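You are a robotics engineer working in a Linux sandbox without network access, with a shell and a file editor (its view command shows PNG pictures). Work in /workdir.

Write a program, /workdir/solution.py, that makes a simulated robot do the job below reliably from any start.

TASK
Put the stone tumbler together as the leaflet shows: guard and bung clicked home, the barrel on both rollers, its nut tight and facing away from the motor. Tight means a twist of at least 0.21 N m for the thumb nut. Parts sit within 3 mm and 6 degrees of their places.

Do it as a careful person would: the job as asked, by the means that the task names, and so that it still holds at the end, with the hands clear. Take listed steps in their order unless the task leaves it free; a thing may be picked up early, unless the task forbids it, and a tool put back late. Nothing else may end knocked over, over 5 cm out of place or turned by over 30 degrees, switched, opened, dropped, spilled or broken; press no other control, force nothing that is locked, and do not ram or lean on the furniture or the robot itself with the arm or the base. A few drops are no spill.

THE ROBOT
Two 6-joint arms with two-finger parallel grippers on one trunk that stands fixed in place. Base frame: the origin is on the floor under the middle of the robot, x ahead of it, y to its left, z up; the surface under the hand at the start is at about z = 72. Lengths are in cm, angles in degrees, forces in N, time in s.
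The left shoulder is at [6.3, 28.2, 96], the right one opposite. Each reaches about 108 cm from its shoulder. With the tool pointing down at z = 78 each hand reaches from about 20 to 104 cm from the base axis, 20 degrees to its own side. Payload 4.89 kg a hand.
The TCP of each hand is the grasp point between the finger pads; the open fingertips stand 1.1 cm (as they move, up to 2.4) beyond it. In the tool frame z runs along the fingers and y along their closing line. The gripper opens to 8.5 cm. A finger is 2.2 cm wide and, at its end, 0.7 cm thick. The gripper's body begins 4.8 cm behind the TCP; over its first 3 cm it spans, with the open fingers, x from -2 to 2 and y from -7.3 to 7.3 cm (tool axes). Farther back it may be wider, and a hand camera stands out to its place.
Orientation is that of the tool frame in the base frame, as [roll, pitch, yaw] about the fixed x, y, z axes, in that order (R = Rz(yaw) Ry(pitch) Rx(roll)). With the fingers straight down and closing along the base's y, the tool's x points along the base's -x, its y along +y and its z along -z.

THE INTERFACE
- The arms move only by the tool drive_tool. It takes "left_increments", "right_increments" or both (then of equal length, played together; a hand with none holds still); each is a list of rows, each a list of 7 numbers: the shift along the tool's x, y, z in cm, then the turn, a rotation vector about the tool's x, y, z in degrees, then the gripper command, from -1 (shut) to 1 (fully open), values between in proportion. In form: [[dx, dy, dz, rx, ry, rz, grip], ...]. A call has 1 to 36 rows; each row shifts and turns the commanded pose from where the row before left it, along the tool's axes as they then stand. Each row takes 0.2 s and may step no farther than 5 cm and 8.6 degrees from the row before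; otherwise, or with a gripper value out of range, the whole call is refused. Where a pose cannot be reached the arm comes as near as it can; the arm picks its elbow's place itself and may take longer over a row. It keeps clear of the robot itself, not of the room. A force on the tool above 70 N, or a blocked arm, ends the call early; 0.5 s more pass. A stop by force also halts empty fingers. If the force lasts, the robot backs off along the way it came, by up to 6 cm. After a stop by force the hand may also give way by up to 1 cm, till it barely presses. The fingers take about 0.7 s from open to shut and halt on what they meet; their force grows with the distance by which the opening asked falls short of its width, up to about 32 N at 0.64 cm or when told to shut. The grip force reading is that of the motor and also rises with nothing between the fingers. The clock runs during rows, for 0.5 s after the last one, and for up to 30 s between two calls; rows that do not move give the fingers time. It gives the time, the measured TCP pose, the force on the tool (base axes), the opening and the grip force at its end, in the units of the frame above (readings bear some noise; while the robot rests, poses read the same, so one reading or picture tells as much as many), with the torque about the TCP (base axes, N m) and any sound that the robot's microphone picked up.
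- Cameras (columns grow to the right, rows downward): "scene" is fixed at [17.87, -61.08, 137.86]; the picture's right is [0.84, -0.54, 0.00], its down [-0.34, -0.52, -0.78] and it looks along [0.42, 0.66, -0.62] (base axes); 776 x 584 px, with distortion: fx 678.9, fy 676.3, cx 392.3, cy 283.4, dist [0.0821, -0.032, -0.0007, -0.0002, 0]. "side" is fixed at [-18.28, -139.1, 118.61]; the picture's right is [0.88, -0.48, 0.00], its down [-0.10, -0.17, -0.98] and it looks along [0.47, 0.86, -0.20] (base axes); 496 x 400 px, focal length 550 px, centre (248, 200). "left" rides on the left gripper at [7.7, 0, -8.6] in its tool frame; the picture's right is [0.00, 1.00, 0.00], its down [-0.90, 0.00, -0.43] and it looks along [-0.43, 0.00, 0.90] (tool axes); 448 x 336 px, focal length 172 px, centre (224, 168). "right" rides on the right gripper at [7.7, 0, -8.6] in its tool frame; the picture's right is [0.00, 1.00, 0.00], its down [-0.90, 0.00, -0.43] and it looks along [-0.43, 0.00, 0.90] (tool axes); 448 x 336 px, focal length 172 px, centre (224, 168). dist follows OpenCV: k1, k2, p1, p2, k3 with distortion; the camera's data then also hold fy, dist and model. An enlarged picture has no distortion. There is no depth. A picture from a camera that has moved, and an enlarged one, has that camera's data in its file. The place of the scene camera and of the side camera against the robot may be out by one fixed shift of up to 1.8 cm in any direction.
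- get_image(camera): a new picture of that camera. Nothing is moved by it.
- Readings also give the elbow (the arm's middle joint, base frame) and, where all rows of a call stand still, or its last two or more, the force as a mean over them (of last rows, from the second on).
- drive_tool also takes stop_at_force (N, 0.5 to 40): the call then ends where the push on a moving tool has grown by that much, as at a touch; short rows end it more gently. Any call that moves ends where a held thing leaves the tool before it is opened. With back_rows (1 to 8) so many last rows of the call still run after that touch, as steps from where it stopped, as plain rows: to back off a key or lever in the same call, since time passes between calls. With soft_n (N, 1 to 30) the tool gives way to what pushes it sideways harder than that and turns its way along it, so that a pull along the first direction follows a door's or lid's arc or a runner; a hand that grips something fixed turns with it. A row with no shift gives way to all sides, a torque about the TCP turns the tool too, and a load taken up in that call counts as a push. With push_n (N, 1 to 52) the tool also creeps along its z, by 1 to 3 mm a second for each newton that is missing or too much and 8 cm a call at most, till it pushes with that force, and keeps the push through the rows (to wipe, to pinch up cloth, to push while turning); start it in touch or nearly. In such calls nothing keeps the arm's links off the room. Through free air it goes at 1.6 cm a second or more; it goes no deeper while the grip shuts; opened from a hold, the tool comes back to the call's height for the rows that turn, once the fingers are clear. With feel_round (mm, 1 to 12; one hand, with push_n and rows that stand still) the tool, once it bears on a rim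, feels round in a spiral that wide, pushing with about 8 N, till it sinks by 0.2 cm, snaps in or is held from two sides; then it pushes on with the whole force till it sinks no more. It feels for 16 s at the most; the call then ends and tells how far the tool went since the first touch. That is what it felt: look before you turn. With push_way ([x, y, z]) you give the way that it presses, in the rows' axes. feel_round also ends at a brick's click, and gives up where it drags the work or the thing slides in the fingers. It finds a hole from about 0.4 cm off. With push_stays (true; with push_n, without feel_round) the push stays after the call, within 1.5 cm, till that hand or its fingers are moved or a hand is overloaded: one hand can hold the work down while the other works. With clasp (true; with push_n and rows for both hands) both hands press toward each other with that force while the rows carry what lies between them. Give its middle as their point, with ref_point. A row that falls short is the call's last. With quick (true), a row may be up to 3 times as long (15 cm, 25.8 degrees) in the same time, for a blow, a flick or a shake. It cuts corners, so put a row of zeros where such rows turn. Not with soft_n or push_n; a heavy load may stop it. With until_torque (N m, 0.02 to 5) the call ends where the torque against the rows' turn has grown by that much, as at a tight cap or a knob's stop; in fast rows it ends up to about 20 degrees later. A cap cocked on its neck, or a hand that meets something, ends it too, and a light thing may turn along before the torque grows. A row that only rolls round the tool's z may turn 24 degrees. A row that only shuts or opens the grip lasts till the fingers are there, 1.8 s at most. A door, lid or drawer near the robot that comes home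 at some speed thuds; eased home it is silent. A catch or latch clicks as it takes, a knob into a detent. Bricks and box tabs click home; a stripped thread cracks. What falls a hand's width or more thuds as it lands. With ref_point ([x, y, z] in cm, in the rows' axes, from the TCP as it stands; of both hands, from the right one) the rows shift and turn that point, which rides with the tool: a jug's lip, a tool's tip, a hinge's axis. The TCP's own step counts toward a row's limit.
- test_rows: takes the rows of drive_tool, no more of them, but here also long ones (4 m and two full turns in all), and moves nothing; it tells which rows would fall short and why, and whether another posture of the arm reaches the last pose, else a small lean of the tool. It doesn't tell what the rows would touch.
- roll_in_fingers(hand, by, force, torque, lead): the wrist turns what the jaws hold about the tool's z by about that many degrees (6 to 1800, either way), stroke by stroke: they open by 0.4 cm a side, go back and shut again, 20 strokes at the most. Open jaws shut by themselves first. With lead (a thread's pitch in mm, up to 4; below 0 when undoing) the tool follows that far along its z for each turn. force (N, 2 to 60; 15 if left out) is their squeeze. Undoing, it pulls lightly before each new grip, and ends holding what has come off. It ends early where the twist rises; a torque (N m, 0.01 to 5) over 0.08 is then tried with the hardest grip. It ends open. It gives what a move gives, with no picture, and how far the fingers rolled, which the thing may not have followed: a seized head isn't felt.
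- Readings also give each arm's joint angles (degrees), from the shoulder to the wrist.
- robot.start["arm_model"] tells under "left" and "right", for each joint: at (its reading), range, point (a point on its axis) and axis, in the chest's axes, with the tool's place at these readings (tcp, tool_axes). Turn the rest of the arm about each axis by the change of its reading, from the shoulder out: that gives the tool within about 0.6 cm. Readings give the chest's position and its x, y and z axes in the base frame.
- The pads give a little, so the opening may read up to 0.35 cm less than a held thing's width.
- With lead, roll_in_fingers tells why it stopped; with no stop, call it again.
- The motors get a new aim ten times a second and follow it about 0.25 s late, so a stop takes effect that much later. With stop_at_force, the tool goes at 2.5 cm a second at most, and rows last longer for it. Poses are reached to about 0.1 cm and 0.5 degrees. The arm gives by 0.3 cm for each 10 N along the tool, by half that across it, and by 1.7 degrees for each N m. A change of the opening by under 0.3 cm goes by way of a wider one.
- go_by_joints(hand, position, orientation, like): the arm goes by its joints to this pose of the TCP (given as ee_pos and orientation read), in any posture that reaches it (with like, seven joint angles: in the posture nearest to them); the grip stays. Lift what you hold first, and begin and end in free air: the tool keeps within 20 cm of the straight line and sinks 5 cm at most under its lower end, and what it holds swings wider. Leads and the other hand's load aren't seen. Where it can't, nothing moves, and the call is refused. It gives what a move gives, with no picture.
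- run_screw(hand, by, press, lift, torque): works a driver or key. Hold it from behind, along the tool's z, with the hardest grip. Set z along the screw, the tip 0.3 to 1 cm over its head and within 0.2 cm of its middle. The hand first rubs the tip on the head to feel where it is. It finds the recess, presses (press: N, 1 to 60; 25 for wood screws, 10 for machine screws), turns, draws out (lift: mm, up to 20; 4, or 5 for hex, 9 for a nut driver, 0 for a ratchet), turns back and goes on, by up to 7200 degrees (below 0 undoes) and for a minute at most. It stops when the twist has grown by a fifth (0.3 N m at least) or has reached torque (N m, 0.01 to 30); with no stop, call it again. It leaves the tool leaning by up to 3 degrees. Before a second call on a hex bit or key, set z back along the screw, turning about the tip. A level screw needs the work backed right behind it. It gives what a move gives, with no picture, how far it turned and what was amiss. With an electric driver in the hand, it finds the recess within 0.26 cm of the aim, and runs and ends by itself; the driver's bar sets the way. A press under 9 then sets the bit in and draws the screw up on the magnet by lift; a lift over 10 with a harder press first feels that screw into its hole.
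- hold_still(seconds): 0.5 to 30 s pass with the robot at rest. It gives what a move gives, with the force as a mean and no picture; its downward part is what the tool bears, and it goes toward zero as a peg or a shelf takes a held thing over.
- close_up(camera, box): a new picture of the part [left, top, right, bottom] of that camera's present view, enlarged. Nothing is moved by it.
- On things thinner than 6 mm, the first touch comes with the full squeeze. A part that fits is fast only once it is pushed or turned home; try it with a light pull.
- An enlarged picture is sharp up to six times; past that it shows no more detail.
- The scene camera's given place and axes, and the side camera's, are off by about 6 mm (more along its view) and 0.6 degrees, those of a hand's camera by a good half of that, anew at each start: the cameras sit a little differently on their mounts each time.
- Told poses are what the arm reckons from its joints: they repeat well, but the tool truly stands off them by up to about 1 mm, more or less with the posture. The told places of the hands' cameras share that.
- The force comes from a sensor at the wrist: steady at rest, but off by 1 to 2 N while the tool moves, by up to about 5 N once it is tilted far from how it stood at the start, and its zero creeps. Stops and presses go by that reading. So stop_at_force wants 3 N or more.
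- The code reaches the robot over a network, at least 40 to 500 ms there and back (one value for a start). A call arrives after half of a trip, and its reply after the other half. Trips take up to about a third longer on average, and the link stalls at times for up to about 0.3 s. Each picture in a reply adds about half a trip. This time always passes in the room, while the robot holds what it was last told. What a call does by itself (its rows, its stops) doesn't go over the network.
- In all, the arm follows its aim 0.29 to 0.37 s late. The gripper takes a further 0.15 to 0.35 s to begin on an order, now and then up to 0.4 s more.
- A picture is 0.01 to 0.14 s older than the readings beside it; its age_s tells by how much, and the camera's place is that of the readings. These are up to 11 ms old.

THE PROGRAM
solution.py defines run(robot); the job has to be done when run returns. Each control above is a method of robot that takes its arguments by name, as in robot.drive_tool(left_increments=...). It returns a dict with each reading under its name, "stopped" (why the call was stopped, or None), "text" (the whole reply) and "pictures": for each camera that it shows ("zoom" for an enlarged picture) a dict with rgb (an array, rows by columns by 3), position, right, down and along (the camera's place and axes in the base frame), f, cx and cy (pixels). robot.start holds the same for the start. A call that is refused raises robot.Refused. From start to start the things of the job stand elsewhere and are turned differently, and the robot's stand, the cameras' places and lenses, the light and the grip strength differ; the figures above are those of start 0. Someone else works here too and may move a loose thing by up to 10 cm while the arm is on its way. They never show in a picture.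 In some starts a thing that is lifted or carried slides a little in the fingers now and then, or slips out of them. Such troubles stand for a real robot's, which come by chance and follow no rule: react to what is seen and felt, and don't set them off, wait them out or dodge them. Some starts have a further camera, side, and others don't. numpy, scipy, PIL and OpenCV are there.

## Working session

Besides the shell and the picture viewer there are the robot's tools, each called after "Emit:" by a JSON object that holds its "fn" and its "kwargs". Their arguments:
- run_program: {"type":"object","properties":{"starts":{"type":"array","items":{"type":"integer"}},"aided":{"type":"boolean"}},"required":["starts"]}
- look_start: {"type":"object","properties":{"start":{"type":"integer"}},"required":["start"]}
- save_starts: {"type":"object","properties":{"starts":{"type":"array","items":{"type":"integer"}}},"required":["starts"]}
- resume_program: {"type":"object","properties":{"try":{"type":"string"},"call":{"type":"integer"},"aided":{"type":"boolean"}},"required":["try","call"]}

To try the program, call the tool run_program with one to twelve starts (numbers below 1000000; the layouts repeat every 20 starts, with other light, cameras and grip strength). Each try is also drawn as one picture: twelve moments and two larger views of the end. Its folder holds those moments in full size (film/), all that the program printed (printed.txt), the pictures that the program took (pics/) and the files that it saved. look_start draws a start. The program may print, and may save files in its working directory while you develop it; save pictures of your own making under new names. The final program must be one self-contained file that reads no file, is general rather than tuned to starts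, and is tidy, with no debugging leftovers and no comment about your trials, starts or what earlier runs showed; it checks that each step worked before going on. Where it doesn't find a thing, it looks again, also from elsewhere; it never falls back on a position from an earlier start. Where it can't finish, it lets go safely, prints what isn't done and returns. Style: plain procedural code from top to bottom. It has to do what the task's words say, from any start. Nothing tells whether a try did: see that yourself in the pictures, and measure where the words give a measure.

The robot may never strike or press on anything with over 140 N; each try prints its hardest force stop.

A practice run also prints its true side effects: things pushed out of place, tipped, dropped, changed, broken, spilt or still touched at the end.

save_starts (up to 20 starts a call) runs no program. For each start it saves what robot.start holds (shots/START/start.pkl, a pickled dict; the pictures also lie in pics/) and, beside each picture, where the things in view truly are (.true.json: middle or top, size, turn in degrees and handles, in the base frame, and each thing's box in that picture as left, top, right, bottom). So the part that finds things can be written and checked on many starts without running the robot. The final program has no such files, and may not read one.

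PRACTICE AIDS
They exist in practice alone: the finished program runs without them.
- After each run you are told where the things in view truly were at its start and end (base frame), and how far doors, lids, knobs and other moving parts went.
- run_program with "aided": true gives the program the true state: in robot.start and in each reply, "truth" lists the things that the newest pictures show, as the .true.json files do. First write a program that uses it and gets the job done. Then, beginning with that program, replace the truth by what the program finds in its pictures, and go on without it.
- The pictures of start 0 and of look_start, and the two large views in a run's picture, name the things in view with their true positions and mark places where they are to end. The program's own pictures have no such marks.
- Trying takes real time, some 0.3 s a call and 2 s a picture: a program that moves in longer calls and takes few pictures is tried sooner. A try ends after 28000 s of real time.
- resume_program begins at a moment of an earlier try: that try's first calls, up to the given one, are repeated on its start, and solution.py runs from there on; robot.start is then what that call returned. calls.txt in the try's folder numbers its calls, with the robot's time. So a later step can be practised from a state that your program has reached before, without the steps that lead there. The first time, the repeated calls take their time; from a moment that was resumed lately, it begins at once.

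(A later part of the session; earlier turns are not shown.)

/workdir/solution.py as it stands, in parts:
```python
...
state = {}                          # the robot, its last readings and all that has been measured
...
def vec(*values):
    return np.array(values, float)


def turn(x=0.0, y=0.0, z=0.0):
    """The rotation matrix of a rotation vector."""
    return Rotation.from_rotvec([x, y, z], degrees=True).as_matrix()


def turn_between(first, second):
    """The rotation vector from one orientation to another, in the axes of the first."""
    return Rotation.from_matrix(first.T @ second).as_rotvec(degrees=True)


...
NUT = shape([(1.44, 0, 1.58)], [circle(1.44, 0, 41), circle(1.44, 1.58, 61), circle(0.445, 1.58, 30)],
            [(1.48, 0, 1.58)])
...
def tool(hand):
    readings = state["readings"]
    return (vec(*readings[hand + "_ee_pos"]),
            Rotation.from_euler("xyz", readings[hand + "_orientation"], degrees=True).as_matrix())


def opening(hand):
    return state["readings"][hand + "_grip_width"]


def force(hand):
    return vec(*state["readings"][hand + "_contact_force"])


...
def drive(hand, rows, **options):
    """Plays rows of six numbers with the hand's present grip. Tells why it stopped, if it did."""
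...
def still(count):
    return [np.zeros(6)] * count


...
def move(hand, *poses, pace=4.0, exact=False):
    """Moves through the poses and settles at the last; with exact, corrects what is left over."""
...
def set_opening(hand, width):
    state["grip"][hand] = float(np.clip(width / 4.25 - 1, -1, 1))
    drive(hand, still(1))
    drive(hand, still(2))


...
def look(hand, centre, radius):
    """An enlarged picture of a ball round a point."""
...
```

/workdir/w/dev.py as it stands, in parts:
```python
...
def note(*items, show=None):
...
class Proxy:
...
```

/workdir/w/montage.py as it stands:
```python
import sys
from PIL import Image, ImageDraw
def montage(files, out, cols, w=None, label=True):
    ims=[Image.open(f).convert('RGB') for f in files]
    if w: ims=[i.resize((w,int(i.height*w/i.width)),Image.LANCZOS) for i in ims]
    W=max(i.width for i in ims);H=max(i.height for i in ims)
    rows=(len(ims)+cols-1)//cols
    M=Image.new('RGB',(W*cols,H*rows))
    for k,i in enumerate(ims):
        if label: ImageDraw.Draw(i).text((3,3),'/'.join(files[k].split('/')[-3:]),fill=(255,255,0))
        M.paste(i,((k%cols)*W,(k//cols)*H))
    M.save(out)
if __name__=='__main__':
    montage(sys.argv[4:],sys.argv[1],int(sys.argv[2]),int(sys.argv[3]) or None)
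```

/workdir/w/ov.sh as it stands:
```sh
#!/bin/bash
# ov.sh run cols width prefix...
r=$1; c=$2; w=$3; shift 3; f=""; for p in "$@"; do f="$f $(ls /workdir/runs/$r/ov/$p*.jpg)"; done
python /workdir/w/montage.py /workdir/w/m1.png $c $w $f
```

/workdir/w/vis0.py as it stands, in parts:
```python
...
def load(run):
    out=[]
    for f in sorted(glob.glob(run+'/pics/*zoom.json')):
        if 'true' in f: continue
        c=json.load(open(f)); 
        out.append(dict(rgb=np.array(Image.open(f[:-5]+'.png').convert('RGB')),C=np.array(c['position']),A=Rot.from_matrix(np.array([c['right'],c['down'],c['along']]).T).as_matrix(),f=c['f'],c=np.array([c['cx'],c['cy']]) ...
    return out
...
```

```bash
cd /workdir; r=$(ls runs | tail -1); cat runs/$r/log.txt | grep -v "truth \(geared\|plain\|gear\|tumbler f\|rubber\)" | cut -c1-300
```

```text
[547]   roll_in_fingers: None ['fingers rolled: 720.0', 'strokes: 6']
      truth tumbler barrel [56.5, 2.0, 82.0] 0.0 90
      truth barrel lid [56.5, -3.6, 81.9] 180.0 90
      truth thumb nut [56.5, -6.2, 82.0] 0.0 90
[547] rolled [ 0.    0.11 -0.75] [ 1.14  0.16 -0.47] [-5.3 -0.7 19.9] [-0.48  0.3  -0.06] 4.44
{'left_mean force': [-5.09, -0.49, 19.94], 'right_mean force': [-4.11, 3.54, -2.93], 'fingers rolled': 720.0, 'strokes': 6}
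[552]   roll_in_fingers: None ['fingers rolled: 720.0', 'strokes: 6']
      truth tumbler barrel [56.6, 2.0, 82.0] 0.0 90
      truth barrel lid [56.6, -3.6, 81.9] 180.0 90
      truth thumb nut [56.6, -5.9, 82.0] 0.0 90
[552] rolled [ 0.13 -0.02 -0.61] [ 0.74 -0.08 -0.49] [-4.5 -0.2 19.5] [-0.53  0.28 -0.06] 4.44
{'left_mean force': [-4.49, -0.1, 19.76], 'right_mean force': [-3.41, 3.62, -3.01], 'fingers rolled': 720.0, 'strokes': 6}
[557]   roll_in_fingers: the twist at the wrist rose to the torque asked for ['fingers rolled: 700.0', 'strokes: 7', 'stopped: the twist at the wrist rose to the torque asked for']
      truth barrel lid [56.6, -3.6, 81.9] -180.0 90
      truth thumb nut [56.6, -5.7, 82.0] 0.0 90
[557] rolled [ 0.07 -0.03 -0.63] [  0.64   0.05 -12.  ] [-3.8 -0.3 19.4] [-0.56  0.2  -0.07] 4.48
{'left_mean force': [-3.85, -0.05, 19.37], 'right_mean force': [-3.43, 3.56, -2.44], 'fingers rolled': 700.0, 'strokes': 7}
[562]   roll_in_fingers: the twist at the wrist rose to the torque asked for ['fingers rolled: 16.0', 'strokes: 2', 'stopped: the twist at the wrist rose to the torque asked for']
[562] rolled [ 0.14 -0.01 -0.69] [-0.36  0.29 18.7 ] [-4.2 -0.2 19.3] [-0.4   0.42 -0.05] 4.56
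{'left_mean force': [-4.29, -0.21, 19.39], 'right_mean force': [-3.22, 3.44, -2.89], 'fingers rolled': 16.0, 'strokes': 2}
      truth tumbler barrel [56.6, 2.0, 82.0] -1.0 90
[569] shut [-0.05  0.01 -0.01]
[570]   drive_tool: stopped in row 3 (right hand): the torque grew by the amount asked; the commanded pose is  []
      truth tumbler barrel [56.6, 2.1, 82.0] 0.0 90
      truth barrel lid [56.6, -3.6, 81.9] 180.0 90
[570] stroke 0.15 [ -0.34   0.1  -29.22] [0.04 0.02 0.11] [-4.8  0.6 19.7] [-0.01, 0.16, -0.04]
      truth tumbler barrel [56.6, 2.0, 82.0] 0.0 90
[571]   rest [ 0.04 -0.02  0.1 ]
      truth barrel lid [56.6, -3.6, 81.9] -180.0 90
[577] shut [ 0.02 -0.01  0.  ]
[578]   drive_tool: stopped in row 19 (right hand): the torque grew by the amount asked; the commanded pose is []
      truth barrel lid [56.6, -3.6, 81.9] 180.0 90
[578] stroke 0.25 [ -0.12  -0.07 -12.82] [ 0.15  0.22 -0.04] [-3.7  0.  19.8] [0.02, 0.24, -0.02]
[579]   rest [ 0.1   0.16 -0.01]
      truth barrel lid [56.6, -3.6, 81.9] -180.0 90
      truth barrel lid [56.6, -3.6, 81.9] 180.0 90
      truth tumbler barrel [56.6, 2.1, 82.0] 0.0 90
[585] shut [ 0.16  0.03 -0.04]
[586]   drive_tool: stopped in row 22 (right hand): the torque grew by the amount asked; the commanded pose is []
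[586] stroke 0.35 [ -0.22   0.04 -10.02] [ 0.03  0.25 -0.03] [-3.6  0.3 19.6] [-0.01, 0.29, 0.01]
      truth tumbler barrel [56.6, 2.0, 82.0] 0.0 90
[587]   rest [ 0.04  0.22 -0.  ]
      truth barrel lid [56.6, -3.6, 81.9] -180.0 90
      truth tumbler barrel [56.6, 2.0, 82.0] -1.0 90
[593] shut [-0.01 -0.    0.01]
      truth tumbler barrel [56.6, 2.1, 82.0] 0.0 90
      truth barrel lid [56.6, -3.6, 81.9] 180.0 90
[594] stroke 0.50 [-0.01 -0.   -5.52] [ 0.02  0.2  -0.3 ] [-2.4  0.  19.5] [-0.01, 0.4, -0.01]
[595]   rest [ 0.03  0.2  -0.22]
      truth tumbler barrel [56.6, 2.0, 82.0] -1.0 90
      truth barrel lid [56.6, -3.6, 81.9] -180.0 90
[596] stroke 0.50 [-0.17  0.18 19.28] [ 0.16  0.54 -0.18] [-2.7 -0.3 19.1] [0.02, 0.3, 0.02]
[597]   rest [ 0.17  0.52 -0.15]
      truth tumbler barrel [56.6, 2.0, 82.0] 0.0 90
[598] stroke 0.50 [ 0.26  0.02 44.88] [ 0.27  0.52 -0.01] [-3.4  0.1 19.1] [-0.01, 0.24, 0.02]
[599]   rest [ 0.32  0.54 -0.01]
```

```bash
cd /workdir; cat > w/e3.py <<'E'

def run(robot):
    count, saved = pickle.load(open("/workdir/runs/015_start21/ck_nuton.pkl", 'rb'))
    state.update(saved); state['robot'] = Proxy(robot, 561); state["readings"] = robot.start
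    state["held"].clear(); state["grip"]["right"] = opening("right") / 4.25 - 1
    def mom(): return tool("right")[1].T @ vec(*state["readings"]["right_moment"])
    base = tool("right")
    bias = {}
    for a in range(-30, 51, 10):
        move("right", (base[0], base[1] @ turn(z=a))); drive("right", still(2)); bias[a] = mom()
        note("bias", a, mom(), force("left"), state["readings"]["left_moment"])
    move("right", (base[0], base[1] @ turn(z=-30)), exact=True)
    set_opening("right", 0)
    for k in range(20):
        a = turn_between(base[1], tool("right")[1])[2]
        b = np.array([np.interp(a, list(bias), [v[i] for v in bias.values()]) for i in range(3)])
        note("at", a, mom() - b, force("right"), opening("right"), force("left"), state["readings"]["left_moment"])
        if k % 4 == 0: note("", show=(NUT, state["poses"]["bung"], look("right", state["poses"]["bung"][0], 5)))
        drive("right", [vec(0, 0, 0, 0, 0, 2.0)] * 2 + still(2))
E
cat w/src/*.py w/dev.py w/e3.py > solution.py
```

```text
(no output)
```

Emit:
{"fn": "resume_program", "kwargs": {"try": "016_start21", "call": 561}}

```text
start 21: the program ran to its end; ended at 1300 s after 49 calls; force stops 0; side effects: tb barrel is still touched; tb nut is still touched; picture: runs/017_start21/film.png
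truly, at the start (base frame, cm): bearing block middle [37.6, 13.7, 73.4], turned 71.0 degrees; bearing block middle [60.5, -17.8, 73.4], turned 135.0 degrees; bearing block middle [31.1, 15.7, 73.4], turned -168.0 degrees; bearing block middle [28.0, -2.0, 73.4], turned -109.0 degrees; geared roller middle [59.3, 40.4, 74.5], turned -111.0 degrees; plain roller middle [58.1, 34.0, 74.5], turned -111.0 degrees; tumbler barrel middle [29.3, -21.6, 77.0], turned -172.0 degrees; barrel lid middle [53.4, -32.0, 73.2], turned -114.0 degrees; gear guard middle [69.4, 13.4, 75.3], turned -179.0 degrees; rubber bung middle [41.3, -22.8, 73.7], turned 87.0 degrees; thumb nut middle [57.1, -12.8, 72.8], turned 143.0 degrees; roller cradle middle [59.3, 37.1, 73.2], turned -111.0 degrees; tumbler frame middle [56.5, 6.3, 76.7], turned -90.0 degrees; leaflet middle [82.9, 4.0, 85.3], turned -90.0 degrees
truly, at the end (base frame, cm): bearing block middle [59.8, 9.5, 76.9], turned -90.0 degrees; bearing block middle [53.3, -5.5, 76.9], turned 90.0 degrees; bearing block middle [53.3, 9.5, 76.9], turned 90.0 degrees; bearing block middle [59.8, -5.5, 76.9], turned 90.0 degrees; geared roller middle [53.2, 3.1, 77.6], turned -180.0 degrees; plain roller middle [59.9, 2.0, 77.6], turned 180.0 degrees; tumbler barrel middle [56.6, 2.1, 82.0], turned 0.0 degrees; barrel lid middle [56.6, -3.6, 81.9], turned 180.0 degrees; gear guard middle [54.2, 12.6, 78.3], turned -90.0 degrees; rubber bung middle [56.6, -3.9, 82.0], turned 0.0 degrees; thumb nut middle [56.6, -5.7, 82.0], turned 0.0 degrees; tumbler frame middle [56.6, 6.2, 76.7], turned -90.0 degrees; leaflet middle [82.9, 4.0, 85.3], turned -90.0 degrees; roller cradle middle [59.3, 37.1, 73.2], turned -110.0 degrees
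```

```bash
cd /workdir; r=$(ls runs | tail -1); cat runs/$r/log.txt | cut -c1-200;  w/ov.sh $r 5 360 ""
```

```text
[563] bias -30 [-0.54  0.03 -0.06] [-4.   0.3 19.5] [-0.02, 0.2, -0.01]
[565] bias -20 [-0.55  0.11 -0.06] [-3.7  0.1 19.5] [0.02, 0.24, 0.01]
[567] bias -10 [-0.51  0.2  -0.05] [-3.8 -0.1 19.5] [0.04, 0.22, 0.01]
[569] bias 0 [-0.45  0.32 -0.08] [-4.1 -0.1 19.1] [0.02, 0.19, 0.02]
[571] bias 10 [-0.46  0.43 -0.05] [-4.   0.  19.6] [0.02, 0.19, 0.0]
[573] bias 20 [-0.35  0.5  -0.04] [-3.8 -0.2 19.5] [0.06, 0.21, 0.01]
[575] bias 30 [-0.32  0.55 -0.07] [-4.2  0.2 19.3] [0.0, 0.17, 0.01]
[577] bias 40 [-0.19  0.53 -0.09] [-4.1  0.2 19.3] [0.0, 0.18, -0.01]
[579] bias 50 [-0.14  0.52 -0.08] [-3.9  0.3 19.3] [-0.01, 0.19, 0.0]
[585] at -29.98 [-0.05 -0.05 -0.03] [-2.4  3.1 -2.5] 3.00 [-4.1  0.2 19.1] [0.02, 0.18, -0.01]
[586] 
[587] at -26.28 [-0.   -0.04 -0.2 ] [-1.6  3.2 -2.4] 3.00 [-3.6  0.5 19.4] [-0.01, 0.27, -0.01]
[588] at -22.28 [-0.    0.02 -0.14] [-2.1  3.3 -1.5] 2.96 [-3.4  0.2 19.3] [0.04, 0.26, 0.0]
[589] at -17.97 [-0.12 -0.   -0.05] [-1.1  3.4 -0.5] 2.96 [-4.  -0.1 19.3] [0.02, 0.19, -0.01]
[590] at -14.28 [-0.01 -0.01 -0.14] [-1.5  3.5 -2.6] 2.92 [-3.7  0.3 19.5] [-0.03, 0.24, -0.01]
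[591] 
[592] at -10.58 [-0.01 -0.08 -0.34] [-1.9  3.8 -2.3] 2.92 [-3.1  0.  19.6] [-0.01, 0.3, -0.02]
[593] at -6.47 [-0.13  0.06 -0.32] [-1.5  3.7  0.5] 2.96 [-3.  -0.3 19.5] [0.04, 0.34, 0.0]
[594] at -2.46 [-0.04  0.01 -0.28] [-1.8  3.7 -1.4] 3.00 [-3.1 -0.5 19.5] [0.06, 0.33, -0.01]
[595] at 1.62 [-0.01 -0.07 -0.18] [-1.7  3.7 -2.4] 3.00 [-3.4 -0.2 19.4] [0.02, 0.27, -0.02]
[596] 
[597] at 5.82 [-0.13 -0.02 -0.17] [-1.7  3.1 -1.9] 3.00 [-3.3 -0.3 19.6] [0.05, 0.3, -0.03]
[598] at 9.92 [ 0.01 -0.02 -0.1 ] [-2.   3.2 -1.8] 2.96 [-3.6  0.1 19.3] [0.01, 0.22, -0.02]
[599] at 14.12 [-0.04 -0.06 -0.07] [-2.   3.4 -2.4] 2.92 [-3.8  0.3 19.3] [-0.02, 0.22, -0.02]
[600] at 17.72 [-0.06 -0.02 -0.19] [-1.7  3.2  0. ] 2.88 [-3.  -0.1 18.7] [0.01, 0.3, -0.02]
[601] 
[602] at 21.42 [-0.02 -0.08 -0.37] [-1.9  3.6 -2.3] 2.92 [-2.6 -0.1 19.3] [-0.01, 0.33, -0.01]
[603] at 25.42 [-0.05 -0.07 -0.33] [-2.3  3.2 -2.5] 2.96 [-2.8 -0.1 19.5] [0.02, 0.41, 0.0]
[604] at 29.82 [ 0.02 -0.01 -0.23] [-1.7  3.7  0.2] 3.00 [-2.9  0.1 19.2] [-0.02, 0.33, 0.0]
[605] at 33.52 [-0.05 -0.04 -0.22] [-2.2  3.8 -2.2] 3.00 [-3.  -0.1 19.2] [0.01, 0.33, 0.0]
[606] 
[607] at 37.82 [-0.11 -0.02 -0.17] [-1.3  3.1 -2.4] 3.00 [-3.6 -0.1 19.5] [0.03, 0.27, -0.01]
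[608] at 41.92 [-0.07  0.03 -0.08] [-3.5  1.2 -2.4] 2.96 [-3.2  0.6 19.5] [0.03, 0.28, 0.01]
[609] at 46.12 [ 0.01 -0.01  0.02] [-1.5  3.4 -2.5] 2.92 [-3.7  0.5 19.6] [0.0, 0.25, -0.02]
```

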